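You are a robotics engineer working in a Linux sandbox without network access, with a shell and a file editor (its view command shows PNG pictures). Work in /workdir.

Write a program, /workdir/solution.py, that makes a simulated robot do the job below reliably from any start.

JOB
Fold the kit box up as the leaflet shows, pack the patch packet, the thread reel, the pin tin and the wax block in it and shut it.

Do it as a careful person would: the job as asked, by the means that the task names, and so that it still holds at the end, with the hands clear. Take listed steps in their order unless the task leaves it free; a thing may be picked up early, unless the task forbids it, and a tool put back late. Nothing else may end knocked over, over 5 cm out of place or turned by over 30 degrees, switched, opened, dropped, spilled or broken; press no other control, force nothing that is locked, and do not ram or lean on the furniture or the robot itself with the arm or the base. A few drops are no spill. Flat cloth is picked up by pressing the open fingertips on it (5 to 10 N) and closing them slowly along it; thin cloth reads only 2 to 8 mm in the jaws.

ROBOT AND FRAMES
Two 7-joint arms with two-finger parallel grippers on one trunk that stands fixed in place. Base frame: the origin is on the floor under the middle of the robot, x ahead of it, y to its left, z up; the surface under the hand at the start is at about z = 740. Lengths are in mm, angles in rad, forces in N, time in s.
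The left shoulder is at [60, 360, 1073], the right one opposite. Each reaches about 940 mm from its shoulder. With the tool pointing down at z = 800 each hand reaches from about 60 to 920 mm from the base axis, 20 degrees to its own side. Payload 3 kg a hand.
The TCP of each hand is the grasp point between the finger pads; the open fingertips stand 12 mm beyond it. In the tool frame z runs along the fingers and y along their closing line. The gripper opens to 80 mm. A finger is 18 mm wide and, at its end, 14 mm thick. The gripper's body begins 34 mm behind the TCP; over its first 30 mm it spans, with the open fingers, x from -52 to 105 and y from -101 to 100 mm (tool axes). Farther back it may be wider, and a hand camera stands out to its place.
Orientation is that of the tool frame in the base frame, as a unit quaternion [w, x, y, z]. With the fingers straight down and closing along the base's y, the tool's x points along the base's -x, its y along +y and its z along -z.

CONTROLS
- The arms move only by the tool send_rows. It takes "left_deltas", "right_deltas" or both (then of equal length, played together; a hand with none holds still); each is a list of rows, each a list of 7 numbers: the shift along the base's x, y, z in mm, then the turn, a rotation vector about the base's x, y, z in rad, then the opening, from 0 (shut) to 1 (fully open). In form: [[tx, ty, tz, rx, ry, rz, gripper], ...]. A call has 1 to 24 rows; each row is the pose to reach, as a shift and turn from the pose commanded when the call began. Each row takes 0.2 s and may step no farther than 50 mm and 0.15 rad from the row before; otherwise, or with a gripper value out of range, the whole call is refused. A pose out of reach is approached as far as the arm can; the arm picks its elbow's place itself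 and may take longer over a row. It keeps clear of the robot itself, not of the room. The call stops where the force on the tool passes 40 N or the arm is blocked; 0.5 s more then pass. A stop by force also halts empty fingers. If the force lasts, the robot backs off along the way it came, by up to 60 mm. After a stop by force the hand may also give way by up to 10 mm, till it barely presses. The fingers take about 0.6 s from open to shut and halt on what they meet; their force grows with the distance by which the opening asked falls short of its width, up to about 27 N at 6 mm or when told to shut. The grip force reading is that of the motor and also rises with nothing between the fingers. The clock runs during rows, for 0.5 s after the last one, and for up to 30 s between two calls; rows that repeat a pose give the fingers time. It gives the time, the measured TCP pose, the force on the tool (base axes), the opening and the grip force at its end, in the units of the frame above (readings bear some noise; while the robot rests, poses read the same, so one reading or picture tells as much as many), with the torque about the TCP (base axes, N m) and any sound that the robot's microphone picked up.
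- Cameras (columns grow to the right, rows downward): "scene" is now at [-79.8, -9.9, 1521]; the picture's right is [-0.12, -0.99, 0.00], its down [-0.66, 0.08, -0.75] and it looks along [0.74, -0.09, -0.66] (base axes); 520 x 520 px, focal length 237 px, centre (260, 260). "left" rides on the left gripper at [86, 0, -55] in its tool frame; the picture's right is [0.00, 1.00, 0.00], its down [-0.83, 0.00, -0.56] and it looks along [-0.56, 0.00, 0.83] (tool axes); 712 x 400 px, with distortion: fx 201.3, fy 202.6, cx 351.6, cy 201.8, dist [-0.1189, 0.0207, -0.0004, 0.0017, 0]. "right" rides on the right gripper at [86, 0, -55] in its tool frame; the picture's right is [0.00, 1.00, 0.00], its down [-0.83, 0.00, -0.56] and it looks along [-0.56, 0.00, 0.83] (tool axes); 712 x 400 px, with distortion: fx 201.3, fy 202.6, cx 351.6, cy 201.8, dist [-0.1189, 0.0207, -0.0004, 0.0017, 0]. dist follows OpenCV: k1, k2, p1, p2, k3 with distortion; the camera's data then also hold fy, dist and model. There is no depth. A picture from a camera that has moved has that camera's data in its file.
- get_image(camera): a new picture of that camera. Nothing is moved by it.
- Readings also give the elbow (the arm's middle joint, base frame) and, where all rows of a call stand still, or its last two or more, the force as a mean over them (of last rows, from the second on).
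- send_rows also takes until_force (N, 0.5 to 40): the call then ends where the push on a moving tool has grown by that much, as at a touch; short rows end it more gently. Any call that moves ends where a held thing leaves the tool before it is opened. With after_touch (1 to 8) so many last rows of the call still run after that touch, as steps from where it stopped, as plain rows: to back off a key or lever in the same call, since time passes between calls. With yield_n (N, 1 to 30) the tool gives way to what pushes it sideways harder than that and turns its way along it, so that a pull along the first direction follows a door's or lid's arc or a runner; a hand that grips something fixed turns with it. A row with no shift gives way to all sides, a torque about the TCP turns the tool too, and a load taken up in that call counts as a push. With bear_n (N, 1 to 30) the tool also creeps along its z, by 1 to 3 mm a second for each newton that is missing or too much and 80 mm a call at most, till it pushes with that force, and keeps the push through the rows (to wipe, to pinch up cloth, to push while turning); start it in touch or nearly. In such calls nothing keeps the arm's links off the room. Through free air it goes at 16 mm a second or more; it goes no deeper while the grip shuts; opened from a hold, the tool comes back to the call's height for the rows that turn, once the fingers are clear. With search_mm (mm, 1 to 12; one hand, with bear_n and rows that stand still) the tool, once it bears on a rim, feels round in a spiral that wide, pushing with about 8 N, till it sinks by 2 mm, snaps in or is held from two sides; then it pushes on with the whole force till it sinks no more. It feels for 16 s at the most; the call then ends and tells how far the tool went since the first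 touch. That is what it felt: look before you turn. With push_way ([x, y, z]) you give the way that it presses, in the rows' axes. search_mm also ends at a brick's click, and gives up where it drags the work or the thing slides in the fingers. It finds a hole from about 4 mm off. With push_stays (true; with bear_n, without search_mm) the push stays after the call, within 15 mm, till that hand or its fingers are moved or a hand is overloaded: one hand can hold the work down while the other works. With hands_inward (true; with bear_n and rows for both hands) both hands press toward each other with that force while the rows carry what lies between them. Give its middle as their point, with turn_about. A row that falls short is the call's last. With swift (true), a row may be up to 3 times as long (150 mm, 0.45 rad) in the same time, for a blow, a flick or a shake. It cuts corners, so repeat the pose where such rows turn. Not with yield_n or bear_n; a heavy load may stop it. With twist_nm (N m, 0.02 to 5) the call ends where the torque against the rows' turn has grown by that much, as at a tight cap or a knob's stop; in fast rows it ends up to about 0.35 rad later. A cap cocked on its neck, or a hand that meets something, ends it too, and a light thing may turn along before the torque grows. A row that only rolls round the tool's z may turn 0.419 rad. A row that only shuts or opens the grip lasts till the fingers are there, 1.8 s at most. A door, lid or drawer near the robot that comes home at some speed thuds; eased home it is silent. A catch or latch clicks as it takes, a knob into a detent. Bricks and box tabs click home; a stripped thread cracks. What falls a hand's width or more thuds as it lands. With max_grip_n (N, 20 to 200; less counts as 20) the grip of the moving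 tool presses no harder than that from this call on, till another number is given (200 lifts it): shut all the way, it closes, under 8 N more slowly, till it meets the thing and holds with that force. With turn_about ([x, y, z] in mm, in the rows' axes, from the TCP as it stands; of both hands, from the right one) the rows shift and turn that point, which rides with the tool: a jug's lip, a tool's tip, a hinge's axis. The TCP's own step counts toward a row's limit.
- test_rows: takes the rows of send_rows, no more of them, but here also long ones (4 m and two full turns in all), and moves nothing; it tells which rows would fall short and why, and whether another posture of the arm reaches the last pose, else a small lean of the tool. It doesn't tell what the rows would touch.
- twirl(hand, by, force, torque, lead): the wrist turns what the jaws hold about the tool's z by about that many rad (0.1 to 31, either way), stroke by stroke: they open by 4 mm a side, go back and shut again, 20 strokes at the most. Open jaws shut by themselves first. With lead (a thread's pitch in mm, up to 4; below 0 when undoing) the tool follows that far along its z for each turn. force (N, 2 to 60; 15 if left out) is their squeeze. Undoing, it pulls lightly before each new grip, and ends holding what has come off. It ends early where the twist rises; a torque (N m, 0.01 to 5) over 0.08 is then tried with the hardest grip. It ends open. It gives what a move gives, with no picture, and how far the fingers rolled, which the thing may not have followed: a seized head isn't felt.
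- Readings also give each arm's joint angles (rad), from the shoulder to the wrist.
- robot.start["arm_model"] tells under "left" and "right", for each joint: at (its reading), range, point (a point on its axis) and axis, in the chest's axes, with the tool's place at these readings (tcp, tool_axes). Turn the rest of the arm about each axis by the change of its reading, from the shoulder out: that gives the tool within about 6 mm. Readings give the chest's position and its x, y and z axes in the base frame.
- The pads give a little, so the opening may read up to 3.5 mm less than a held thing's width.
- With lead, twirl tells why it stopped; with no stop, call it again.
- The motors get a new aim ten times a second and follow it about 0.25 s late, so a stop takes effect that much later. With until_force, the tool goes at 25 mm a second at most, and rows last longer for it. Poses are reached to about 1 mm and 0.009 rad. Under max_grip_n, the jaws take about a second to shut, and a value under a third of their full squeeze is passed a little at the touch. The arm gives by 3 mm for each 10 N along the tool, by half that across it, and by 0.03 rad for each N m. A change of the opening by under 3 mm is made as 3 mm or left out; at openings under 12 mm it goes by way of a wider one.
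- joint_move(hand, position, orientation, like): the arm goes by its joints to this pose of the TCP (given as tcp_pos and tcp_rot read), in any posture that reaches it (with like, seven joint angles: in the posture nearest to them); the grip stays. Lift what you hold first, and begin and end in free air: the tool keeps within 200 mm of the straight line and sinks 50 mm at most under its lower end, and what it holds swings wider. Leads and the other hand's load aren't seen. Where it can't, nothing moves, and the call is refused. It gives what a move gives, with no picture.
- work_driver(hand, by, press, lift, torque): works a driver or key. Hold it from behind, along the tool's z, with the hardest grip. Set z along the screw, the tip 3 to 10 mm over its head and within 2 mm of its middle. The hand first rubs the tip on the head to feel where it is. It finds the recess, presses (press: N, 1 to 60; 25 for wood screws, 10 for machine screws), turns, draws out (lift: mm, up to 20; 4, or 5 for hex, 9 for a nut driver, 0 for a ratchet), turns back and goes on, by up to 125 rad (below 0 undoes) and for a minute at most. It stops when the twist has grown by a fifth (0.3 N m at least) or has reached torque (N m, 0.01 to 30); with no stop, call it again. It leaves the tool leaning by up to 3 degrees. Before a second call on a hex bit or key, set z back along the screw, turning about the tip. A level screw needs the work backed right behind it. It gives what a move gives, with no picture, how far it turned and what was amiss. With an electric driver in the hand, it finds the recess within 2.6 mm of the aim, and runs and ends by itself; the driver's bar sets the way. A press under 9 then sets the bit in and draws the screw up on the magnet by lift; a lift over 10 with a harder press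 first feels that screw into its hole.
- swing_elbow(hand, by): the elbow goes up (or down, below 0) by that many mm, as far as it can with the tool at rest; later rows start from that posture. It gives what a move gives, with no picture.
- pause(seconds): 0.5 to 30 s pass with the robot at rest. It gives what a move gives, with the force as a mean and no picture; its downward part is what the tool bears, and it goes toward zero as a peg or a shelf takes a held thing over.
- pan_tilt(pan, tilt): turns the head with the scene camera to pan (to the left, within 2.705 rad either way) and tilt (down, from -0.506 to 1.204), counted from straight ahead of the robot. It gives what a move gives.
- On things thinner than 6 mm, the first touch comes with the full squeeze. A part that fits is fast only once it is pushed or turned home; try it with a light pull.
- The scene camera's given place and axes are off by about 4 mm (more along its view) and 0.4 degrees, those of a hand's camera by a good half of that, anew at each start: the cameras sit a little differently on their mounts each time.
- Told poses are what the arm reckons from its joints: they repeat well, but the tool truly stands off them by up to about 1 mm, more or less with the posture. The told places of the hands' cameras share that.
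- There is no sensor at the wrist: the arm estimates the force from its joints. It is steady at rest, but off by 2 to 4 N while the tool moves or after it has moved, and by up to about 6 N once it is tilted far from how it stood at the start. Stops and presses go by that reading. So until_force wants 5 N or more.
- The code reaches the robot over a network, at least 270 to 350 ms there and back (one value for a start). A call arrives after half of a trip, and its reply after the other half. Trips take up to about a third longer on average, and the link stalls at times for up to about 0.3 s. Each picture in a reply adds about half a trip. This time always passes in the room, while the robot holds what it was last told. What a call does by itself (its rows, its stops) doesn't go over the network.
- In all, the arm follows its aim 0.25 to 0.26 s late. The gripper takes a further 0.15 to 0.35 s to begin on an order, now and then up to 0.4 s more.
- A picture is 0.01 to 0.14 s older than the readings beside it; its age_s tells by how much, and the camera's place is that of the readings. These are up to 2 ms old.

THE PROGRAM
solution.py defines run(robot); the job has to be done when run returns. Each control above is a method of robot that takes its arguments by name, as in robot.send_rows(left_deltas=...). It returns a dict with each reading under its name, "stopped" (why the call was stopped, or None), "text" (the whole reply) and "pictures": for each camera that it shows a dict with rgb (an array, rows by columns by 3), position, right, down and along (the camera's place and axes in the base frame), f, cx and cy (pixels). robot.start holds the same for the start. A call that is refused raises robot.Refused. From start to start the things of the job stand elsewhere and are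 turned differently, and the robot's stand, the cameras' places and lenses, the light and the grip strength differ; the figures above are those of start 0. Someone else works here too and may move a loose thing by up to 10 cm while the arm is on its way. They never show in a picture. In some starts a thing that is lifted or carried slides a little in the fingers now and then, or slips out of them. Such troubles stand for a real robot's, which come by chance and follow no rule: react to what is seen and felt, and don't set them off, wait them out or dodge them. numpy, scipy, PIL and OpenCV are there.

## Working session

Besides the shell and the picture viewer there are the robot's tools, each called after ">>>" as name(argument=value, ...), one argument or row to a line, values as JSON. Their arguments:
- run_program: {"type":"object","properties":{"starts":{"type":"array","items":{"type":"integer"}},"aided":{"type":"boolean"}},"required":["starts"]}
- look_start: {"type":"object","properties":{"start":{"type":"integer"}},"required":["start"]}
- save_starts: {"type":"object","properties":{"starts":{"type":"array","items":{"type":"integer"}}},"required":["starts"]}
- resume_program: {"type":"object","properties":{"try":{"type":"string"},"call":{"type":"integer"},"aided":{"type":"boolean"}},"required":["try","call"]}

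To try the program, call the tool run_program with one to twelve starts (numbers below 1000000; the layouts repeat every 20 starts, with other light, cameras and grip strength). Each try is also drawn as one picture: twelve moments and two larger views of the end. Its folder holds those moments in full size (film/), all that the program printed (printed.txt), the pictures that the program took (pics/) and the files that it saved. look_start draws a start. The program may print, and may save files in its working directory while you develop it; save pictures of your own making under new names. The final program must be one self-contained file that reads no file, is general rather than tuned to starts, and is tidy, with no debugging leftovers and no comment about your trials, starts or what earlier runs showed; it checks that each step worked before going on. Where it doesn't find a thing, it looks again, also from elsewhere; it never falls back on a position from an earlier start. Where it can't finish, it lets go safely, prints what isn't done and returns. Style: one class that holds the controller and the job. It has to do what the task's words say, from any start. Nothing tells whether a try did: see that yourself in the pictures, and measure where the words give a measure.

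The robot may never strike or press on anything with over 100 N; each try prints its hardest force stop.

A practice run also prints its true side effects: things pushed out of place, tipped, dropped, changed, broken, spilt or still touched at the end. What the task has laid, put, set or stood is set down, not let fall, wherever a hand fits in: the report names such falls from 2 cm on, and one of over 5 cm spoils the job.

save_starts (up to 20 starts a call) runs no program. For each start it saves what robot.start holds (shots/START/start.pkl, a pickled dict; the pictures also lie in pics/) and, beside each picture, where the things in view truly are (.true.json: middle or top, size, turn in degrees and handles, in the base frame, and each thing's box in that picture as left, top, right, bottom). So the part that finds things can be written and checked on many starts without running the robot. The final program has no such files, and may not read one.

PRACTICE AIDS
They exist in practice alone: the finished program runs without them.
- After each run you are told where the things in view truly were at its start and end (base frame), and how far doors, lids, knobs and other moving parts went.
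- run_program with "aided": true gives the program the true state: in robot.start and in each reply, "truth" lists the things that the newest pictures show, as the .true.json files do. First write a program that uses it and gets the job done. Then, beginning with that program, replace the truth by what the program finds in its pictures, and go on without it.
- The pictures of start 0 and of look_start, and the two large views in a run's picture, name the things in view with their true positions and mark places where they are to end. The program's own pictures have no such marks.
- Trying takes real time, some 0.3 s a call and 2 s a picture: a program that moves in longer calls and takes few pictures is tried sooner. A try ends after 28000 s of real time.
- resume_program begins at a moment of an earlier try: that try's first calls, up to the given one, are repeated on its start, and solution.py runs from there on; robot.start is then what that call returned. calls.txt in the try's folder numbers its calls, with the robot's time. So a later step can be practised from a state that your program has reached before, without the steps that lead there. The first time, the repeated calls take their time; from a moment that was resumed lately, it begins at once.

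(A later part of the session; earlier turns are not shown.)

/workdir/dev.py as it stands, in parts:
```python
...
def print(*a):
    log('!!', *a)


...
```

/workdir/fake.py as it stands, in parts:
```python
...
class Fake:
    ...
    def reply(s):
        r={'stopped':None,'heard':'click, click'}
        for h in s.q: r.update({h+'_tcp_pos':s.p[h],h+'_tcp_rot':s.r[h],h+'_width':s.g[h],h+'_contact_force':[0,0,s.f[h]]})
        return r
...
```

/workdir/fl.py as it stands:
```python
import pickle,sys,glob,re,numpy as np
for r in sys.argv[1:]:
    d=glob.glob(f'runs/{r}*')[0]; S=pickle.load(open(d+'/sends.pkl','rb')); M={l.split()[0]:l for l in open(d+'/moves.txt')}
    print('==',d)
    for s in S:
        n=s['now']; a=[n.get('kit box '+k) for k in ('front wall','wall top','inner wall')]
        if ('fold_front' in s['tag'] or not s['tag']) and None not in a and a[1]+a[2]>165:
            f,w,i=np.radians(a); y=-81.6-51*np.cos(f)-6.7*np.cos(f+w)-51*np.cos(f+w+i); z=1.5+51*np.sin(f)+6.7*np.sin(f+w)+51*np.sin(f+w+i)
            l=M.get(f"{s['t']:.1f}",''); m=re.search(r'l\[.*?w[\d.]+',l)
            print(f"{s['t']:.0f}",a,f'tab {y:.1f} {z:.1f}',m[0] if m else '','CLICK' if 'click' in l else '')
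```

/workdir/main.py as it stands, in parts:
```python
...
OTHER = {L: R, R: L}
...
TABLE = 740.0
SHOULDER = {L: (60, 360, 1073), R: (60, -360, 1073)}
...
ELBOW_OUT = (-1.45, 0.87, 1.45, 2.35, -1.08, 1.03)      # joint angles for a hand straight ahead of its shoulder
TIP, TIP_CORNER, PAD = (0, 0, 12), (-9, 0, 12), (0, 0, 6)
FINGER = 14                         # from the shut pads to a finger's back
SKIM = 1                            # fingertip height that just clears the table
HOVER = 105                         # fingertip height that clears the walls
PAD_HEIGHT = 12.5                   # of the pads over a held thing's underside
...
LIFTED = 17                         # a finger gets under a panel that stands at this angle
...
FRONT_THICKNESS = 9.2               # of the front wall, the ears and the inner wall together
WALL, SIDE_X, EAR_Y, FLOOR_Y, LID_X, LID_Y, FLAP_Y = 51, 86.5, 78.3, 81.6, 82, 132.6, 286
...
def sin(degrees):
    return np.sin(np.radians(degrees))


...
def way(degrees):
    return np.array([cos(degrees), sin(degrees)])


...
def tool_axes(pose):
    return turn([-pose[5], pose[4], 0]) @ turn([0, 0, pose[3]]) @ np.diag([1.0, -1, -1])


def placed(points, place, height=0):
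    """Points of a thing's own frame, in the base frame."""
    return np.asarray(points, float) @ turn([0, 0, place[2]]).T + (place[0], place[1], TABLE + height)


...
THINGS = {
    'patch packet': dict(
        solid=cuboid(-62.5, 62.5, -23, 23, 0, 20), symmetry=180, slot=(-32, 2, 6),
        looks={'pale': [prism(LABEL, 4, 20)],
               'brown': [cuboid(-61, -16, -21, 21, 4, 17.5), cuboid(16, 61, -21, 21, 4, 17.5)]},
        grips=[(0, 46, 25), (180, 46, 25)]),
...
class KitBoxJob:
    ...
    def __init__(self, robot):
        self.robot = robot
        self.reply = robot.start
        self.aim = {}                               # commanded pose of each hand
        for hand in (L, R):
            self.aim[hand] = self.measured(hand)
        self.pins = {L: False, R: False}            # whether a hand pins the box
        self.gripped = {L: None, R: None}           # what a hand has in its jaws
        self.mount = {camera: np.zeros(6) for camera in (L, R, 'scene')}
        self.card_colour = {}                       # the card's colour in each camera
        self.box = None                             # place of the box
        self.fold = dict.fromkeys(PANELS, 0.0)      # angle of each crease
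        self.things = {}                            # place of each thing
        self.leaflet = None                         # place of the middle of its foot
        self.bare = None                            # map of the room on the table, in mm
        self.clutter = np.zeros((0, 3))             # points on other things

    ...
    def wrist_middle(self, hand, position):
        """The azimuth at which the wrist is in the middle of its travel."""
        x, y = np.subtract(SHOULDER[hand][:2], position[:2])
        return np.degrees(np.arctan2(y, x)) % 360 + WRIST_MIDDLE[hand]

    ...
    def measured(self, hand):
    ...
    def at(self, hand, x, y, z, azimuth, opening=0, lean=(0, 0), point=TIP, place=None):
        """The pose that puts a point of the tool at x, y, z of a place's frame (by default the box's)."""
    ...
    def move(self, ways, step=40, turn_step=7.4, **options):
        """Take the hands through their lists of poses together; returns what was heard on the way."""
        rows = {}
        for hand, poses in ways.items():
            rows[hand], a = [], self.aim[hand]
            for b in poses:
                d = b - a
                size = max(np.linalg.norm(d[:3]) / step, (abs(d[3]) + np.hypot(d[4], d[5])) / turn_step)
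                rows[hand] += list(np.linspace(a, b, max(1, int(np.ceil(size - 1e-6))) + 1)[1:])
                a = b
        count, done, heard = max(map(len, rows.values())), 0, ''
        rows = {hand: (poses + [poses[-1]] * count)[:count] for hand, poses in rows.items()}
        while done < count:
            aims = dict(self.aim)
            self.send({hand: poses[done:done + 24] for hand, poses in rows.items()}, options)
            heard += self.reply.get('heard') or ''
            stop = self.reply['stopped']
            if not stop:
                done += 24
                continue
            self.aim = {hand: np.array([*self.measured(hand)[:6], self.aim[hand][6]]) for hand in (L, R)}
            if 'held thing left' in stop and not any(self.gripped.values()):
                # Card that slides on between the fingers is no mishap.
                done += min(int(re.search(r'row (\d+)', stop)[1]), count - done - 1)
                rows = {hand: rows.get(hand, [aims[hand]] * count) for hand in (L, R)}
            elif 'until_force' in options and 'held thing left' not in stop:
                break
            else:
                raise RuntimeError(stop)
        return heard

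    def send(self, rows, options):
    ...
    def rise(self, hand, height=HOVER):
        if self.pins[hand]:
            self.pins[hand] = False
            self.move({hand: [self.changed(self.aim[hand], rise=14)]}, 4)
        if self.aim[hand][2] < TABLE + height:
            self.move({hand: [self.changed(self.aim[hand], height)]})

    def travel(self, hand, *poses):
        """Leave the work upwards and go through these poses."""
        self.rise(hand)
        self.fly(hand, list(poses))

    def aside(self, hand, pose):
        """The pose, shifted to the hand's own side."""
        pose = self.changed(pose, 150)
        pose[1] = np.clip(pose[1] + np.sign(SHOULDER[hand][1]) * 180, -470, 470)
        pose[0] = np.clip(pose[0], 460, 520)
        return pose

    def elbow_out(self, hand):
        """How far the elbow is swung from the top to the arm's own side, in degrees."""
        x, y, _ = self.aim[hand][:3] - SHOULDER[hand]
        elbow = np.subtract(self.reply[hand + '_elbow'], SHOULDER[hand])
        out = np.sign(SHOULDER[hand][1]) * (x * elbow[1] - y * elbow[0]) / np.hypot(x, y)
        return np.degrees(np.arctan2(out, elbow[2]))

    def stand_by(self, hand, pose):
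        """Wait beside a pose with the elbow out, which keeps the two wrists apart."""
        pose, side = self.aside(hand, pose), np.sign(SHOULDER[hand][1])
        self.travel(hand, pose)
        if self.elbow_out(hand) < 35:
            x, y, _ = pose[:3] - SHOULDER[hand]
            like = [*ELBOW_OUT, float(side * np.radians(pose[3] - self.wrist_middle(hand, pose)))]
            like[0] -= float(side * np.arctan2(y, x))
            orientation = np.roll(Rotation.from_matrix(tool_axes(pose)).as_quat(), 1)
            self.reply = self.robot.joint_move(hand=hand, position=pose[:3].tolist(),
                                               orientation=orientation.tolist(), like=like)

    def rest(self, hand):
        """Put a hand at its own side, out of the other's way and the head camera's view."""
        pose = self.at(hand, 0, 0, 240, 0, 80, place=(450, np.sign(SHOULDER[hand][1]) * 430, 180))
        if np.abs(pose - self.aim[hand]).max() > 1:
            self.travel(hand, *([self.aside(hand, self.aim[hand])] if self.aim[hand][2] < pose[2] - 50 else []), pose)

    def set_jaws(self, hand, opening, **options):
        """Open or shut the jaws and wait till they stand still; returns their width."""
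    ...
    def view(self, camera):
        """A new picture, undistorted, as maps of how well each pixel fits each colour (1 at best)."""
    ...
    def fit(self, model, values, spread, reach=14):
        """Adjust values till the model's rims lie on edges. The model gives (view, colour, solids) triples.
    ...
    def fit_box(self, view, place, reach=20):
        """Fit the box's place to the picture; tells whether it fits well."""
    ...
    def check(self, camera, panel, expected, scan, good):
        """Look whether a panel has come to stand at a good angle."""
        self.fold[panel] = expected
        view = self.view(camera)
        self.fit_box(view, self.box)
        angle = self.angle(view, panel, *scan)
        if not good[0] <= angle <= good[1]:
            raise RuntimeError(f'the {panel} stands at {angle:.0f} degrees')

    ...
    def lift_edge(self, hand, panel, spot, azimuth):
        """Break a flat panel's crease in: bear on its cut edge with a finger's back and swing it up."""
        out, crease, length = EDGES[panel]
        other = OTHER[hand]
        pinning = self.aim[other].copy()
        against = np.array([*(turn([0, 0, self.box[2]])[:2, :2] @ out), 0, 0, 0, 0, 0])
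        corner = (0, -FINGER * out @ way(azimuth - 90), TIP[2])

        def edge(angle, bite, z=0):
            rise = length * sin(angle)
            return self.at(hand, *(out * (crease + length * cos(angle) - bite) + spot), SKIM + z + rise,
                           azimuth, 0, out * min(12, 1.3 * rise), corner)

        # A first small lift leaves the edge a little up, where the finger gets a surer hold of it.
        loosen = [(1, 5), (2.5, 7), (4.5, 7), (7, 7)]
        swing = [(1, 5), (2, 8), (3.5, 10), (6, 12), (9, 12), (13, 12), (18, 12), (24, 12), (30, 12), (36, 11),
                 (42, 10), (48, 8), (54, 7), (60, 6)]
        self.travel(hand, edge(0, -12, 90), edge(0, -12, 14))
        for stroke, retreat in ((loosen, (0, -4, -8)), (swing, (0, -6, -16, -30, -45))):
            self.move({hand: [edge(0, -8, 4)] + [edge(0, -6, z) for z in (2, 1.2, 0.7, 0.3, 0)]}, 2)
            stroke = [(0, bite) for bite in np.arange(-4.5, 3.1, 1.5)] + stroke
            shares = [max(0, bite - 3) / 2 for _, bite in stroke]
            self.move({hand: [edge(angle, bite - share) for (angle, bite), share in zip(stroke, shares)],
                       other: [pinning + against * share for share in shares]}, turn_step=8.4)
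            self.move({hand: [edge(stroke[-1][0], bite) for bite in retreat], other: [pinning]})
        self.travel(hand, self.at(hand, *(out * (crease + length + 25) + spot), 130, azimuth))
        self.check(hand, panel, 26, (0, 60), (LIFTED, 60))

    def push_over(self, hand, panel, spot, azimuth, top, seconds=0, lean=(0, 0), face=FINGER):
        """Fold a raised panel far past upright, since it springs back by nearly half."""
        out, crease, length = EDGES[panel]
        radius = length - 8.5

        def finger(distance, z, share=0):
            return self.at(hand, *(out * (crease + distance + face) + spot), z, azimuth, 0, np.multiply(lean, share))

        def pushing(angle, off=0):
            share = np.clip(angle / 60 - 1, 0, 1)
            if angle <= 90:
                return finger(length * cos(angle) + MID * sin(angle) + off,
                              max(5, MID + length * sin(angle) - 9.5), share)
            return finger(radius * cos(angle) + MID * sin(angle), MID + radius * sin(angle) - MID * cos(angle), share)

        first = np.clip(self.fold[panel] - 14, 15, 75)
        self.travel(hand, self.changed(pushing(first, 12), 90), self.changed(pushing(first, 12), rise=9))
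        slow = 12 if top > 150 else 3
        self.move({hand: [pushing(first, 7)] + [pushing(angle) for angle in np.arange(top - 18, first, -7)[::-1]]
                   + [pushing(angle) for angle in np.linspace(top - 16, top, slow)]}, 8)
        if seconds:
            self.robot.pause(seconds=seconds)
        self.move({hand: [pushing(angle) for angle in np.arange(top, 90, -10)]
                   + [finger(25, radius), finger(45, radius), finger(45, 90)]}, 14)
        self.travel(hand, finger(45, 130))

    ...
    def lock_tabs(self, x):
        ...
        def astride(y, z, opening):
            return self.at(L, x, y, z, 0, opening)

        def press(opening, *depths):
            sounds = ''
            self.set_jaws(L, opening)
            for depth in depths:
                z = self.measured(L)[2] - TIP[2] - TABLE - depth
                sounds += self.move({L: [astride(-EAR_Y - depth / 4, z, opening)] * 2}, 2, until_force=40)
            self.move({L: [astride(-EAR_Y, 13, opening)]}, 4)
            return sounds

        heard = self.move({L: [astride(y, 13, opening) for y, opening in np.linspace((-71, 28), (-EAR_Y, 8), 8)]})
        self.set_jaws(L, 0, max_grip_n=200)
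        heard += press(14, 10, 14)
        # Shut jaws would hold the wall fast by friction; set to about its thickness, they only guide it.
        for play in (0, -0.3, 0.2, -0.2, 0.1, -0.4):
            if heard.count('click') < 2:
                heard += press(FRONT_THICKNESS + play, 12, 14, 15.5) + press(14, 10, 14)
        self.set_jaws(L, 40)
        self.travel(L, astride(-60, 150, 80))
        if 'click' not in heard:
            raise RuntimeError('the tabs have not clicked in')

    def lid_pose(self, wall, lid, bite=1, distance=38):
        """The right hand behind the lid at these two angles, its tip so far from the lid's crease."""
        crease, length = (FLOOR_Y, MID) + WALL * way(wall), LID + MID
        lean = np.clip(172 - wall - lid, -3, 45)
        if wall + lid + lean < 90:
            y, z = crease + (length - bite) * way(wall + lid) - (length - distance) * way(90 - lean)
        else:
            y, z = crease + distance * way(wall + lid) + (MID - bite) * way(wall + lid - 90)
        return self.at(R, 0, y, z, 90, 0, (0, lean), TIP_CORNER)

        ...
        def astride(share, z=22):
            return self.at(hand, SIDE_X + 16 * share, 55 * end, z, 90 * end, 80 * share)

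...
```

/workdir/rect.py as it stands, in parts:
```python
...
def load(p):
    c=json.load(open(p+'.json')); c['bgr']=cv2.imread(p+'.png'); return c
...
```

```bash
cd /workdir && python3 fl.py 062_start2 | head -24 | cut -c1-120; grep -c click runs/062_start*/log.txt | tr '\n' ' '
```

```text
== runs/062_start2
513 [89.9, 70.9, 109.2] tab -75.4 3.7 l[18.2 -78.1 14.7] e[-0.8 0.2 1.7] F[-3 -0 6] w9.2 
514 [89.9, 71.1, 109.1] tab -75.4 3.7 l[18.4 -78.3 14.7] e[-0.6 0.1 1.7] F[-3 0 6] w9.2 
516 [89.8, 69.8, 108.7] tab -74.0 3.9 l[17.5 -77.6 14.6] e[-0.5 -0.2 1.6] F[-1 0 0] w14.0 
518 [89.8, 69.9, 108.5] tab -73.9 3.8 l[17.6 -78 10.1] e[-0.4 1.9 5.5] F[1 0 12] w14.0 
520 [89.8, 70.3, 108.0] tab -73.8 3.8 l[17.4 -77.6 10 ] e[-0.5 3.2 13.9] F[2 -1 31] w14.0 
522 [89.8, 69.9, 108.3] tab -73.7 3.9 l[17.6 -77.3 12.9] e[-0.4 0.1 -0.1] F[-1 1 -1] w14.0 
523 [89.9, 69.5, 108.8] tab -73.8 3.9 l[17.6 -78.2 13 ] e[-0.4 0.2 0 ] F[-1 1 -1] w10.4 
526 [89.8, 69.6, 108.8] tab -73.9 3.9 l[17.8 -78.2 9.9] e[-0.3 3.1 8.9] F[-1 2 17] w10.4 
528 [89.8, 69.6, 108.8] tab -73.9 3.9 l[17.7 -78.2 9.9] e[-0.4 3.6 14 ] F[2 -2 29] w10.4 
529 [89.8, 69.6, 108.8] tab -73.9 3.9 l[17.7 -78.2 9.9] e[-0.4 4 15.5] F[2 -3 32] w10.4 
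531 [89.9, 69.4, 109.0] tab -73.9 3.9 l[18.1 -77.4 13.2] e[0 1 0.2] F[-1 -1 -1] w10.0 
532 [89.8, 69.5, 109.0] tab -74.0 3.9 l[18.2 -77.4 13.2] e[0.1 1 0.2] F[-1 -1 -1] w14.0 
535 [89.8, 69.9, 108.5] tab -73.9 3.8 l[17.8 -78.7 9.9] e[-0.2 2.1 6.7] F[-1 -0 15] w14.0 
536 [89.8, 70.2, 108.2] tab -73.9 3.8 l[17.7 -78.3 9.8] e[-0.4 3.4 13.9] F[2 -4 31] w14.0 
538 [89.8, 69.8, 108.4] tab -73.7 3.9 l[17.5 -77.7 13 ] e[-0.6 0.7 0 ] F[-1 -0 -0] w14.0 
540 [89.9, 69.5, 108.8] tab -73.8 3.9 l[18.8 -77.6 13.2] e[0.7 0.7 0.2] F[-2 0 -0] w10.4 
541 [89.9, 69.5, 108.9] tab -73.9 3.9 l[18.8 -77.7 13.1] e[0.7 0.6 0.1] F[-2 -0 -0] w10.4 
544 [89.9, 69.6, 108.9] tab -74.0 3.9 l[18.4 -78.4 10.2] e[0.3 3 9.1] F[2 1 20] w10.0 
545 [89.9, 69.5, 109.1] tab -74.1 3.9 l[18.4 -78.4 10.2] e[0.3 3.5 14 ] F[4 -2 32] w10.0 
546 [89.9, 69.5, 109.2] tab -74.2 3.9 l[18.3 -78.4 10.1] e[0.2 3.9 15.4] F[5 -3 35] w10.0 
548 [89.6, 85.4, 95.1] tab -75.4 2.1 l[17.8 -78.4 12.8] e[-0.3 0 -0.2] F[-2 -1 -0] w9.6 CLICK
550 [89.5, 84.7, 94.5] tab -74.2 2.2 l[17.8 -78.4 12.9] e[-0.3 0 -0.1] F[-2 -1 -0] w14.4 
552 [89.7, 84.7, 94.5] tab -74.2 2.2 l[18.3 -78.6 8.4] e[0.3 2.3 5.5] F[0 -1 12] w14.4 
runs/062_start0/log.txt:1 runs/062_start1/log.txt:1 runs/062_start11/log.txt:1 runs/062_start16/log.txt:0 runs/062_start2/log.txt:3 runs/062_start4/log.txt:1 runs/062_start5/log.txt:1 runs/062_start6/log.txt:1 runs/062_start7/log.txt:0 runs/062_start9/log.txt:1 
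```

```bash
cd /workdir && cat > lf.py <<'E'
import pickle,sys,glob,re,numpy as np
for d in sorted(glob.glob(f'runs/{sys.argv[1]}*')):
    S=pickle.load(open(d+'/sends.pkl','rb')); M={l.split()[0]:l for l in open(d+'/moves.txt')}
    o=[];i=0
    lifts=[s for s in S if s['where'].startswith('lift_edge')]
    two=[k for k,s in enumerate(lifts) if len(s['hands'])==2]
    for k in range(0,len(two)-3,4):
        g=[lifts[j] for j in two[k:k+4]]; tag=g[0]['tag'].strip()
        names={'turn_box':['right side'],'fold_side left':['left side'],'fold_side right':['right side'],'fold_front':['wall top','inner wall'],'fold_wing left':['left lid wing'],'fold_wing right':['right lid wing'],'fold_flap':['lid flap']}[tag]
        a=[sum(s['now'].get('kit box '+n) or 0 for n in names) for s in g]
        F=[np.array(x.split(),float) for x in re.findall(r'F\[(.*?)\]',M[f"{g[0]['t']:.1f}"])]; F=min(F,key=lambda f:f[2])
        o.append(''.join(w[0] for w in names[-1].split()).upper()+f' F{np.hypot(*F[:2]):.0f} '+'/'.join(f'{x:.0f}' for x in a))
    n=sum(s['where'].startswith('press:') for s in S)
    print(d[9:],' | '.join(o),'| presses',n)
E
python3 lf.py 062; R=1 ./G 062_start16 'lift_edge:1009' | head -14 | cut -c1-150
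```

```text
start0 RS F6 5/1/24/24 | LS F5 8/0/16/16 | LS F2 19/18/66/30 | IW F10 2/2/62/22 | LLW F4 5/1/16/16 | LLW F2 22/17/61/28 | RLW F8 5/1/18/18 | LF F9 6/0/62/28 | presses 15
start1 RS F3 6/0/20/20 | LS F6 7/0/16/16 | LS F4 18/18/66/31 | IW F12 1/2/63/24 | LLW F6 5/1/15/15 | LLW F2 18/17/60/28 | RLW F8 5/1/18/18 | LF F7 6/1/62/28 | presses 4
159 lift_edge:1009 l[-25 -45 3] e[-1 1 8] F[-2 -1 19] w0 r[174 37 106] e[0 -0 0] F[0 -0 -0] w0 | [523 -172 -144] RS21
160 lift_edge:1009 l[-25 -45 3] e[-1 1 8] F[-3 -2 20] w0 r[167 38 126] e[1 0 -4] F[1 -1 -1] w0 | 
162 lift_edge:1009 l[-25 -45 3] e[-1 1 8] F[-3 -2 19] w0 r[168 37 126] e[2 0 -4] F[2 0 -2] w0 | 
163 lift_edge:1009 l[-25 -45 3] e[-1 1 8] F[-3 -2 20] w0 r[166 36 125] e[1 -1 -4] F[1 1 -0] w0 | 
p17 box [-2.5 -1.1 -0.1] 0.89
p17 RS 24/21.1
166 set_up:380 l[-26 -46 8] e[-0 -0 0] F[1 0 -1] w0 | [521 -172 -144]
167 set_up:380 l[-26 -47 105] e[0 -0 0] F[-0 -1 -0] w0 | 
169 set_up:380 l[-131 -192 149] e[1 -0 -0] F[1 -0 1] w0 | 
170 set_up:382 r[168 53 124] e[2 -1 -5] F[0 -1 -1] w0 | 
171 set_up:382 r[168 53 124] e[2 -1 -5] F[0 -1 -0] w0 | 
172 set_up:382 r[168 53 124] e[2 -1 -5] F[1 -1 -1] w0 | 
173 stand_by:332 r[180 83 126] e[-43 -121 -23] F[-1 -1 1] w0 | 
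175 stand_by:332 r[184 93 126] e[-39 -112 -23] F[1 -1 -0] w0 | Traceback (most recent call last):
  File "/workdir/lf.py", line 3, in <module>
    S=pickle.load(open(d+'/sends.pkl','rb')); M={l.split()[0]:l for l in open(d+'/moves.txt')}
                                                 ~~~~~~~~~^^^
IndexError: list index out of range
```

```bash
cd /workdir && sed -i "s/for l in open(d+'\/moves.txt')}/for l in open(d+'\/moves.txt') if l.strip()}/" lf.py fl.py && python3 lf.py 062 | tail -8; python3 - <<'E'
import pickle,numpy as np
np.set_printoptions(precision=2,suppress=True,linewidth=200)
S=pickle.load(open('/workdir/runs/062_start16/sends.pkl','rb'))
for s in S:
    if 115<s['t']<175 and 'right' in s['hands']: print(round(s['t']),s['where'][:14],np.array(s['q']['right']),s['m']['right'][:4].round())
d=pickle.load(open('/workdir/shots/16/start.pkl','rb'))
print([np.round(j['range'],2).tolist() for j in d['arm_model']['right']['joints']] if 'joints' in d['arm_model']['right'] else d['arm_model']['right'].keys())
E
```

```text
start11 RS F6 6/0/25/25 | LS F4 7/0/19/19 | IW F10 1/2/63/23 | LLW F2 5/1/17/17 | RLW F7 5/1/22/22 | LF F8 5/0/62/29 | presses 24
start16 RS F8 6/0/21/21 | presses 0
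start2 RS F7 6/0/24/24 | LS F6 8/0/22/22 | IW F14 3/3/63/23 | presses 117
start4 RS F7 6/0/21/21 | LS F6 7/0/18/18 | IW F10 2/2/64/23 | LLW F7 6/1/16/16 | LLW F1 21/18/62/29 | RLW F5 5/1/22/22 | LF F7 7/0/62/29 | presses 15
start5 RS F7 6/0/58/26 | LS F9 8/0/16/16 | LS F4 22/18/67/31 | IW F13 1/2/63/24 | LLW F7 6/0/17/17 | RLW F4 5/1/16/16 | RLW F1 20/18/59/28 | LF F9 6/1/62/29 | presses 14
start6 RS F10 6/0/24/24 | LS F9 8/0/22/22 | IW F11 2/2/61/22 | LLW F6 5/1/17/17 | RLW F9 5/1/60/28 | LF F8 6/0/60/28 | presses 13
start7 RS F9 6/0/25/25 | LS F7 8/0/1/1 | LS F4 8/0/13/13 | presses 0
start9 RS F8 6/0/23/23 | LS F8 8/0/17/17 | LS F2 19/18/67/31 | IW F8 1/1/62/23 | LLW F5 6/1/18/18 | RLW F5 5/1/19/19 | LF F8 6/1/62/28 | presses 25
121 set_up:385<tur [-1.74  0.73  1.71  2.78 -1.09  0.85 -1.25] [ 408. -302.  882.  304.]
140 lift_edge:1001 [-1.23  0.74  1.07  2.67 -1.49  0.64 -1.  ] [ 410. -301.  768.  304.]
143 lift_edge:1003 [-1.17  0.78  1.01  2.63 -1.53  0.64 -0.97] [ 415. -298.  754.  304.]
146 lift_edge:1006 [-1.2   0.79  0.98  2.63 -1.73  0.53 -0.84] [ 422. -295.  757.  304.]
147 lift_edge:1008 [-1.23  0.77  0.98  2.66 -1.75  0.51 -0.84] [ 413. -300.  758.  304.]
150 lift_edge:1003 [-1.16  0.78  1.01  2.63 -1.53  0.63 -0.97] [ 416. -298.  754.  304.]
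154 lift_edge:1006 [-1.25  0.72  1.09  2.64 -1.64  0.46 -0.88] [ 444. -279.  795.  304.]
156 lift_edge:1008 [-1.38  0.64  1.09  2.75 -1.73  0.38 -0.87] [ 402. -306.  794.  304.]
160 lift_edge:1009 [ 0.57  0.19 -0.66  2.54 -2.4  -0.38  0.22] [ 402. -306.  858.  304.]
161 lift_edge:1009 [ 0.64  0.27 -0.57  2.33 -2.84 -0.58  0.81] [ 410. -302.  878.  304.]
162 lift_edge:1009 [ 0.65  0.27 -0.57  2.33 -2.84 -0.58  0.81] [ 409. -302.  878.  304.]
164 lift_edge:1009 [ 0.66  0.27 -0.58  2.33 -2.85 -0.58  0.84] [ 409. -300.  878.  304.]
171 set_up:382<tur [ 0.61  0.28 -0.57  2.31 -2.84 -0.58  0.75] [ 416. -315.  876.  306.]
172 set_up:382<tur [ 0.61  0.28 -0.57  2.31 -2.84 -0.58  0.75] [ 416. -315.  877.  306.]
173 set_up:382<tur [ 0.61  0.28 -0.57  2.31 -2.84 -0.58  0.75] [ 416. -315.  876.  306.]
174 stand_by:332<s [ 0.53  0.29 -0.58  2.3  -2.83 -0.58  0.65] [ 424. -346.  879.  306.]
dict_keys(['at', 'range', 'point', 'axis', 'slides', 'tcp', 'tool_axes'])
```

```bash
cd /workdir && R=1 ./G 062_start11 '#17' '#18' | grep -vE ' fit \[|survey|rest:' | sed -n '6,30p' | cut -c1-150; for r in 044_start7 045_start7 044_start3 045_start17 045_start2; do echo -n "$r: "; grep -E 'lift_edge' runs/$r/moves.txt | grep -oE ' [lr]\[[-0-9. ]+ -?[01](\.[0-9])? *\]' | awk '{printf "%s ", $0}' | cut -c1-200; echo; done
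```

```text
p65 wax block [701.3 197.8 2.9] [-0.7 0.8 -5.1]
991 pick:825 l[-352 -202 92] e[-0 -0 0] F[1 -0 -1] w64 | 
p66 patch packet [818.4 261.6 141.3] [0.4 0.6 0.3]
994 pick:833 l[-351 -202 35] e[0 0 0] F[3 1 -0] w64 | 
996 pick:840 l[-351 -201 6] e[0 0 0] F[2 0 1] w64 | 
998 pick:844 l[-351 -202 6] e[0 0 0] F[2 0 1] w45 | 
999 pick:844 l[-351 -202 6] e[0 0 0] F[2 0 1] w45 | 
p68 seat -1.4 0.67 [0.1 -0.6 8.8] 0
1001 pick:847 l[-351 -202 40] e[0 -0 0] F[1 0 -2] w45 | 
1005 carry:876 l[-31 -177 40] e[0 -0 0] F[2 -0 -0] w45 | RBE91
1008 pack:961 l[-33 -61 76] e[-0 -0 0] F[2 1 -0] w45 | [474 -12 -179]
p69 seat -4.5 0.16 [40.9 -0.1 35.6] 32
p69 box [-0.1 60.9 1.2] 0.26 NOFIT
1010 pack:968 l[-31 -59 77] e[-0 0 0] F[1 -0 1] w45 | [474 -70 179]
1011 lower:858 l[-30 -60 77] e[0 0 66] F[1 1 0] w45 stopped in row 2 (left hand): the force on the tool changed by as much as was asked; the commanded
1013 pack:975 l[-31 -66 82] e[-0 -0 -0] F[3 1 0] w45 | 
1015 lower:858 l[-31 -66 72] e[-0 0 62] F[2 0 0] w45 stopped in row 5 (left hand): the force on the tool changed by as much as was asked; the commande
1017 pack:975 l[-30 -61 79] e[0 0 0] F[2 1 -1] w45 | 
1018 lower:858 l[-30 -61 75] e[0 -0 65] F[2 -1 -0] w45 stopped in row 3 (left hand): the force on the tool changed by as much as was asked; the comman
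1020 pack:975 l[-30 -66 81] e[0 -0 -0] F[2 0 -0] w45 | 
1021 pack:976 l[-31 -58 77] e[-0 -0 0] F[3 0 3] w45 | [474 -72 179]
1022 release:864 l[-31 -58 77] e[-0 -0 2] F[3 -0 6] w45 | 
1024 release:865 l[-31 -58 77] e[-0 -0 2] F[2 1 0] w51 | 
1026 release:867 l[-30 -58 129] e[0 -0 0] F[2 1 -1] w51 | 
1028 pack:978 l[0 -60 149] e[-0 -0 -0] F[0 -1 -2] w79 | 
044_start7: 
045_start7:  l[157.4 -44.7 -0.1]  l[-158.3 -44.5 0 ]  l[ 19.9 -207.6 0.1] 

044_start3:  l[157.8 -45.1 0 ]  l[-159.2 -43.2 -0.1]  l[ 18.4 -206.7 0.3]  l[-145.9 200.4 0.1]  l[147.9 200.8 0.4]  r[-31.3 350.1 0.3] 

045_start17:  l[158.6 -45.8 0.5]  l[-157.9 -46.1 0.4]  l[ 20.2 -206.3 0.5]  l[-146.3 200.8 0.4]  l[147.2 199.7 0.4]  r[-29.5 349.9 0.3] 

045_start2:  l[158.3 -44.2 0.4]  l[-157.7 -46.9 0.4]  l[ 18.3 -207.3 0.6]  l[ 18 -207.4 0.4] 
```

```bash
cd /workdir && python3 pv.py 062_start11 68,69 2 0.45 >/dev/null; grep -h seat runs/062_start{0,1,4,5,6,9}/log.txt | sed 's/ seat//' | awk '{printf "%s; ", $0}' | cut -c1-2400; grep -B1 -h 'held thing left' runs/062_start{4,9}/log.txt | grep -oE '(pick|carry|pack|lower)[:0-9<a-z]* stopped in row [0-9]+'
```

```text
p84 -0.3 0.67 [0.7 0.1 8 ] 0; p85 -2.5 0.40 [0.9 -0.1 8.4] 0; p91 4.3 1.00 [0.1 0.2 4.1] 0; p92 4.7 1.00 [-0.6 0.2 4.1] 0; p100 -2.7 1.00 [-0.7 -0.1 8.6] 0; p101 -3.6 1.00 [-1.4 0.5 9.2] 0; p114 0.3 1.00 [-0.8 0.2 9.4] 0; p115 1.8 1.00 [-1.1 0.4 9.4] 0; p87 -1.2 0.72 [-0.3 0.7 8.8] 0; p88 -3.2 0.40 [0.6 0.6 9.1] 0; p94 4.8 1.00 [0.1 0.5 4.5] 0; p95 4.7 1.00 [0.1 0.4 5.5] 0; p101 -1.3 0.96 [1.3 0.5 8.9] 0; p102 -1.3 1.00 [1.3 0.5 9.8] 0; p108 0.9 1.00 [-0.2 -0.2 10 ] 0; p109 3.0 1.00 [-0.4 -0.2 13.5] 3; p78 -0.8 0.66 [0.4 -0.4 8 ] 0; p83 -0.4 0.68 [0.1 -0.1 8.1] 0; p84 -3.8 0.45 [0.5 -0.4 8.5] 0; p90 12.0 0.74 [-1.2 -0.6 4.4] 0; p91 3.8 1.00 [-0.9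 -0.1 4.6] 0; p100 -3.1 1.00 [-0.5 0.2 8 ] 0; p101 -4.0 1.00 [-0.4 0.6 8 ] 0; p107 -0.5 1.00 [-0.8 -0.4 9.5] 0; p108 1.0 1.00 [-1.3 0.4 9 ] 0; p79 0.9 0.70 [1.9 0.4 7.4] 0; p80 -1.6 0.46 [1.1 -0.1 7.5] 0; p86 5.5 0.95 [-0.5 0.2 3.8] 0; p87 5.5 1.00 [-0 0.7 3.8] 0; p95 -2.5 1.00 [-0.6 -0 8.2] 0; p96 -3.6 1.00 [-0.4 -0.1 8.8] 0; p102 -0.7 0.95 [-2.3 0.4 9.7] 0; p103 -0.3 1.00 [-2.7 -0.8 9.8] 0; p73 -0.9 0.70 [0.5 0.3 8.6] 0; p74 -2.3 0.46 [-0 -0.6 8.5] 0; p80 4.2 1.00 [0.2 -0.3 5.1] 0; p81 4.4 1.00 [-0.4 0.3 3.8] 0; p87 -1.6 1.00 [-0.5 0.2 8.4] 0; p88 -2.9 0.96 [-0.6 -0.3 8.5] 0; p94 0.3 1.00 [-0.8 0.1 9.4] 0; p95 1.0 1.00 [-0.9 -0.3 9.2] 0; p76 -1.8 0.63 [-1.3 -0.1 8.7] 0; p77 -3.6 0.38 [-0.5 -0 13.1] 0; p83 5.8 1.00 [-0.7 -0 4.3] 0; p88 4.6 1.00 [-1.7 -0.5 5.5] 0; p89 6.2 1.00 [-0.7 0.2 5.7] 0; p95 -1.5 0.96 [-0.1 -0.3 8.8] 0; p96 -3.8 0.96 [-1.4 -0.7 9.1] 0; p102 -0.1 1.00 [-1.3 0.2 9.4] 0; p103 0.5 0.95 [-2.2 -0.5 9.3] 0; 
carry:876<pack:960 stopped in row 8
packet: stopped in row 8
pick:847<pack:951 stopped in row 3
```

View /workdir/v/a.png

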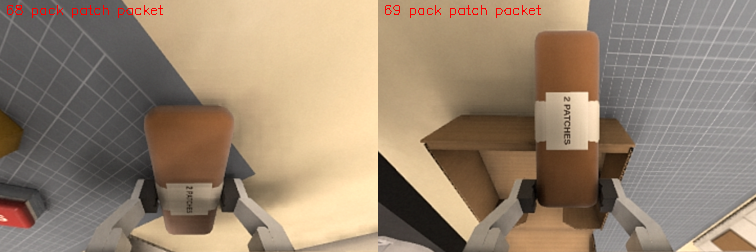

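```bash
cd /workdir && python3 - <<'E'
s=open('main.py').read()
def rep(a,b,n=1):
    global s
    assert s.count(a)>=1,a
    s=s.replace(a,b) if n==0 else s.replace(a,b,n)
def cut(a,b,new):
    global s
    i=s.index(a); j=s.index(b,i); s=s[:i]+new+s[j:]
# clicks
rep("        self.mount = {camera","        self.clicks = 0                             # how many have been heard\n        self.mount = {camera")
rep('together; returns what was heard on the way."""','together."""')
rep("count, done, heard = max(map(len, rows.values())), 0, ''","count, done = max(map(len, rows.values())), 0")
rep("            heard += self.reply.get('heard') or ''\n","            self.clicks += (self.reply.get('heard') or '').count('click')\n")
rep("                raise RuntimeError(stop)\n        return heard\n","                raise RuntimeError(stop)\n")
cut("        def press(opening, *depths):","    def lid_pose(",'''        def press(opening, *depths):
            self.set_jaws(L, opening)
            for depth in depths:
                z = self.measured(L)[2] - TIP[2] - TABLE - depth
                self.move({L: [astride(-EAR_Y - depth / 4, z, opening)] * 2}, 2, until_force=40)
            self.move({L: [astride(-EAR_Y, 13, opening)]}, 4)

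        self.clicks = 0
        self.move({L: [astride(y, 13, opening) for y, opening in np.linspace((-71, 28), (-EAR_Y, 8), 8)]})
        self.set_jaws(L, 0, max_grip_n=200)
        press(14, 10, 14)
        # Shut jaws would hold the wall fast by friction; set to about its thickness, they only guide it.
        for play in (-0.1, -0.3, 0.2, -0.5, 0, -0.7, -0.3, 0.2):
            if self.clicks < 2:
                press(FRONT_THICKNESS + play, 12, 14, 15.5)
                press(14, 10, 14)
        self.set_jaws(L, 40)
        self.travel(L, astride(-60, 150, 80))
        if not self.clicks:
            raise RuntimeError('the tabs have not clicked in')

''')
# lift
cut("        # A first small lift leaves","    def push_over(",'''        # A first stroke leaves the edge a little up, where the finger gets a surer hold of it.
        swing = [(0, bite) for bite in np.arange(-4.5, 3.1, 1.5)] + [
            (1, 5), (2, 8), (3.5, 10), (6, 12), (9, 12), (13, 12), (18, 12), (24, 12), (30, 12), (36, 11),
            (42, 10), (48, 8), (54, 6)]
        self.travel(hand, edge(0, -12, 90), edge(0, -12, 14))
        for stroke in (swing[:-4], swing):
            self.move({hand: [edge(0, -8, 6)]}, 10)
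            self.move({hand: [edge(0, -6, z) for z in (3, 1.5, 0.5, -0.5, -1.5)]})
            skim = np.clip(self.measured(hand)[2] - TIP[2] - TABLE, -1, 1) + SKIM
            self.move({hand: [edge(0, -6, skim)] * 2})
            shares = [max(0, bite - 3) / 2 for _, bite in stroke]
            self.move({hand: [edge(angle, bite - share, skim) for (angle, bite), share in zip(stroke, shares)],
                       other: [pinning + against * share for share in shares]}, turn_step=8.4)
            top = stroke[-1][0]
            self.move({hand: [edge(top, 0), edge(top, -5), edge(0, -10, length * sin(top))], other: [pinning]}, 12)
        self.travel(hand, self.at(hand, *(out * (crease + length + 25) + spot), 130, azimuth))
        self.check(hand, panel, 28, (0, 60), (LIFTED, 60))

''')
rep("- bite) + spot), SKIM + z + rise,","- bite) + spot), z + rise,")
rep("SKIM = 1     ","SKIM = 0.7   ")
# posture
cut("    def stand_by(self","    def rest(self",'''    def set_elbow_out(self, hand, pose):
        """Go to a pose by the joints, into the posture with the elbow out."""
        x, y, _ = pose[:3] - SHOULDER[hand]
        side = np.sign(SHOULDER[hand][1])
        like = [*ELBOW_OUT, float(side * np.radians(pose[3] - self.wrist_middle(hand, pose)))]
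        like[0] -= float(side * np.arctan2(y, x))
        orientation = np.roll(Rotation.from_matrix(tool_axes(pose)).as_quat(), 1)
        self.reply = self.robot.joint_move(hand=hand, position=pose[:3].tolist(),
                                           orientation=orientation.tolist(), like=like)
        self.aim[hand] = np.array([*pose[:6], self.aim[hand][6]])

    def stand_by(self, hand, pose):
        """Wait beside a pose with the elbow out, which keeps the two wrists apart."""
        self.travel(hand, self.aside(hand, pose))
        if self.elbow_out(hand) < 35:
            self.set_elbow_out(hand, self.aim[hand])

''')
rep("""            self.pins[hand] = False
            self.rise(hand, 130)
""","""            self.pins[hand] = False
            self.rise(hand, 130)
        for hand in (L, R):
            if self.reply[hand + '_joint angles'][5] < 0:       # the wrist has flipped over
                self.rest(OTHER[hand])
                self.set_elbow_out(hand, self.resting(hand))
""")
cut("    def rest(self","        if np.abs(pose - self.aim[hand]).max() > 1:",'''    def resting(self, hand):
        return self.at(hand, 0, 0, 240, 0, 80, place=(450, np.sign(SHOULDER[hand][1]) * 430, 180))

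    def rest(self, hand):
        """Put a hand at its own side, out of the other's way and the head camera's view."""
        pose = self.resting(hand)
''')
# check
cut("        view = self.view(camera)\n        self.fit_box(view, self.box)\n        angle =","        if not good[0]",'''        view, place = self.view(camera), self.box
        for _ in range(2):
            angle = self.angle(view, panel, *scan)
            self.fit_box(view, place)
''') if 0 else None
open('main.py','w').write(s)
E
cat pv.py | head -30; grep -A8 '#20' runs/062_start0/moves.txt | cut -c1-100 | head -3; sed -n '/#20/,/!!/p' runs/062_start0/moves.txt | grep -E 'wax block \[|pick|carry|lower' | cut -c1-120
```

```text
"""pv.py run picks [cols] [scale] [w]: program's pictures (undistorted) with the believed model; also a loader"""
import sys,glob,pickle,json,numpy as np,cv2,ov,ds
from main import *
def load(run):
    d=glob.glob(f'runs/{run}*')[0]; P=pickle.load(open(d+'/pics.pkl','rb')); fs=[f for f in sorted(glob.glob(d+'/pics/*.png'),key=lambda f:int(f.split('/')[-1].split('_')[0])) if '/000_' not in f]
    meta=[json.load(open(f[:-4]+'.json')) for f in fs]; k=0
    for p in P:
        for i in range(k,len(fs)):
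            if fs[i].endswith(p['cam']+'.png') and np.allclose(meta[i]['position'],p['position'],atol=.06): p['file']=fs[i]; k=i+1; break
        p['run']=d[5:8]
    return P
def job(p,cls=KitBoxJob):
    c=ds.load(p['file']); j=cls(ds.Rb({**p['reply'],'pictures':{p['cam']:c}})); j.__dict__.update(pickle.loads(p['state'])); return j,c
def tbox(p): t=p['T']['kit box']; return np.array([*t['centre'][:2],t['yaw']])
if __name__=='__main__':
    a=sys.argv; P=load(a[1]); cols=int(a[3]) if len(a)>3 else 3; sc=float(a[4]) if len(a)>4 else .55; ims=[]
    for i in map(int,a[2].split(',')):
        p=P[i]; j,c=job(p); v=j.view(p['cam']); im=cv2.convertScaleAbs(ov.undist(c,p['cam']),alpha=1.25)
        if len(a)>5: ov.wire(im,v,j.box_solids())
        im=cv2.resize(im[:560,130:970] if p['cam']!='scene' else np.pad(im[110:670],((0,0),(30,30),(0,0))),None,fx=sc,fy=sc,interpolation=cv2.INTER_AREA); cv2.putText(im,f"{i} {p['tag']}",(5,14),0,.45,(0,0,255),1); ims.append(im)
    while len(ims)%cols: ims.append(ims[0]*0)
    cv2.imwrite('v/a.png',np.vstack([np.hstack(ims[i:i+cols]) for i in range(0,len(ims),cols)]))
#20 t=1296 pack wax block
1299.8 survey:749<pack:946 l[-10 -119.6 290.4] e[-0.6 1.1 0.4] F[0 1 1] w0.0 | [467 49 -177] WT89 LF
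p103 box [-0.6 0.7 0.7] 0.92
p104 wax block [400.6 217.1 20.5] [-0.4 -1.9 -0.5]
1306.4 pick:825<pack:951 l[ 57.8 -170 90.6] e[0.3 1.4 -0.9] F[1 1 0] w54.0 | [467 49 -177] WT89 RFE90 FW89 IW90 LFE90 RS
p105 wax block [400.1 220 22 ] [-0.9 1 1 ]
1308.4 pick:833<pack:951 l[ 58.3 -172.8 34.2] e[0.4 1.5 -0.3] F[1 0 1] w54.0 | [467 49 -177] RFE90 FW89 WT89 IW90 LFE90 
1310.5 pick:823<pack:951 l[ 58.2 -173.5 129.2] e[0.4 0.9 -0.8] F[1 1 -1] w54.0 | [467 49 -177] WT89 RFE90 FW89 IW90 LFE9
1311.7 pick:825<pack:951 l[ 57.5 -173.2 90.9] e[-0.4 1.2 -0.6] F[-1 0 1] w54.0 | [467 49 -177] WT89 RFE90 FW89 IW90 LFE9
p107 wax block [343.2 264.6 20.4] [0.2 0.6 0.4]
```

```bash
cd /workdir && cat > ts.py <<'E'
import sys,glob,numpy as np,pv
from main import *
def seat(j,view,name,az,looks,spread):
    pose=j.measured(L); pad=pose[:3]+tool_axes(pose)@PAD
    def model(v):
        place=(*(pad[:2]+v[0]*way(pose[3])),pose[3]-az)
        return [(view,c,[placed(s,place,pad[2]-TABLE-PAD_HEIGHT+v[1]) for s in ss]) for c,ss in looks]
    return j.fit(model,(0,0),spread,24)
res={}
for d in sorted(glob.glob('runs/062_*')):
    for i,p in enumerate(pv.load(d[5:])):
        if p['tag'].startswith('pack') and p['where'].split('<')[0].split(':')[0] in('pick','pack'):
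            j,c=pv.job(p); name=j.gripped[L]
            if not name: continue
            v=j.view(L); m=j.measured(L); t=(np.array(p['T'][name]['centre'])-m[:3])@tool_axes(m); looks=list(THINGS[name]['looks'].items()); az=THINGS[name]['grips'][0][0]
            for k,(lk,sp) in enumerate([(looks,(12,5)),(looks[:1],(12,5)),(looks,(12,1)),(looks[:1],(12,1))]):
                r,sh=seat(j,v,name,az,lk,sp); res.setdefault((name[:3],p['where'][:4],k),[]).append((r[0]-t[0],sh))
for k,v in sorted(res.items()):
    if k[0] in('pat','thr') or k[2] in(0,2): print(*k,' '.join(f'{a:.1f}' for a,b in v),'|',np.round(sorted(b for a,b in v)[:2],2))
E
python3 ts.py
```

```text
pat pack 0 -3.4 -45.4 -45.4 -4.3 -2.7 -2.3 -3.0 | [0.16 0.16]
pat pack 1 -32.0 -35.8 -35.8 -32.0 -35.9 -27.7 -31.4 | [0.45 0.47]
pat pack 2 -2.7 -34.7 -34.7 -3.6 -2.7 -1.9 -1.0 | [0.14 0.14]
pat pack 3 -5.4 -34.0 -34.0 -4.5 -5.0 -12.7 -11.6 | [0.13 0.37]
pat pick 0 -1.0 -1.5 -1.5 -1.1 -0.5 -1.1 -1.4 -0.5 | [0.63 0.66]
pat pick 1 -30.8 -36.7 -36.7 -32.3 -33.2 -34.9 -32.0 -32.0 | [0.39 0.43]
pat pick 2 -0.9 -1.3 -1.3 -1.2 -0.8 -1.3 -1.2 -0.4 | [0.61 0.66]
pat pick 3 -10.0 -2.2 -2.2 -3.5 -7.0 -5.6 -14.9 -5.1 | [0.03 0.04]
pin pack 0 -2.2 -3.6 -3.3 -2.3 -2.4 | [0.96 0.96]
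pin pack 2 -0.2 -1.3 -1.0 -0.9 -0.1 | [0.82 0.88]
pin pick 0 -2.0 -2.7 -1.9 -1.1 -1.5 | [0.96 1.  ]
pin pick 2 0.2 -1.1 -0.4 -0.1 -0.3 | [0.92 0.92]
thr pack 0 5.3 4.7 5.5 4.9 6.9 | [1. 1.]
thr pack 1 5.3 4.7 5.5 4.9 6.9 | [1. 1.]
thr pack 2 3.4 1.6 2.8 2.1 4.5 | [1. 1.]
thr pack 3 3.4 1.6 2.8 2.1 4.5 | [1. 1.]
thr pick 0 4.2 13.2 6.0 4.0 6.5 6.4 | [0.74 0.95]
thr pick 1 4.2 13.2 6.0 4.0 6.5 6.4 | [0.74 0.95]
thr pick 2 2.5 1.7 2.3 2.8 3.8 5.2 | [0.86 0.95]
thr pick 3 2.5 1.7 2.3 2.8 3.8 5.2 | [0.86 0.95]
wax pack 0 3.0 2.3 2.4 2.0 2.7 | [0.95 1.  ]
wax pack 2 3.0 2.2 3.1 2.6 2.9 | [1. 1.]
wax pick 0 1.1 0.2 1.6 1.1 1.2 | [0.95 1.  ]
wax pick 2 2.0 1.3 2.7 1.6 2.0 | [1. 1.]
```

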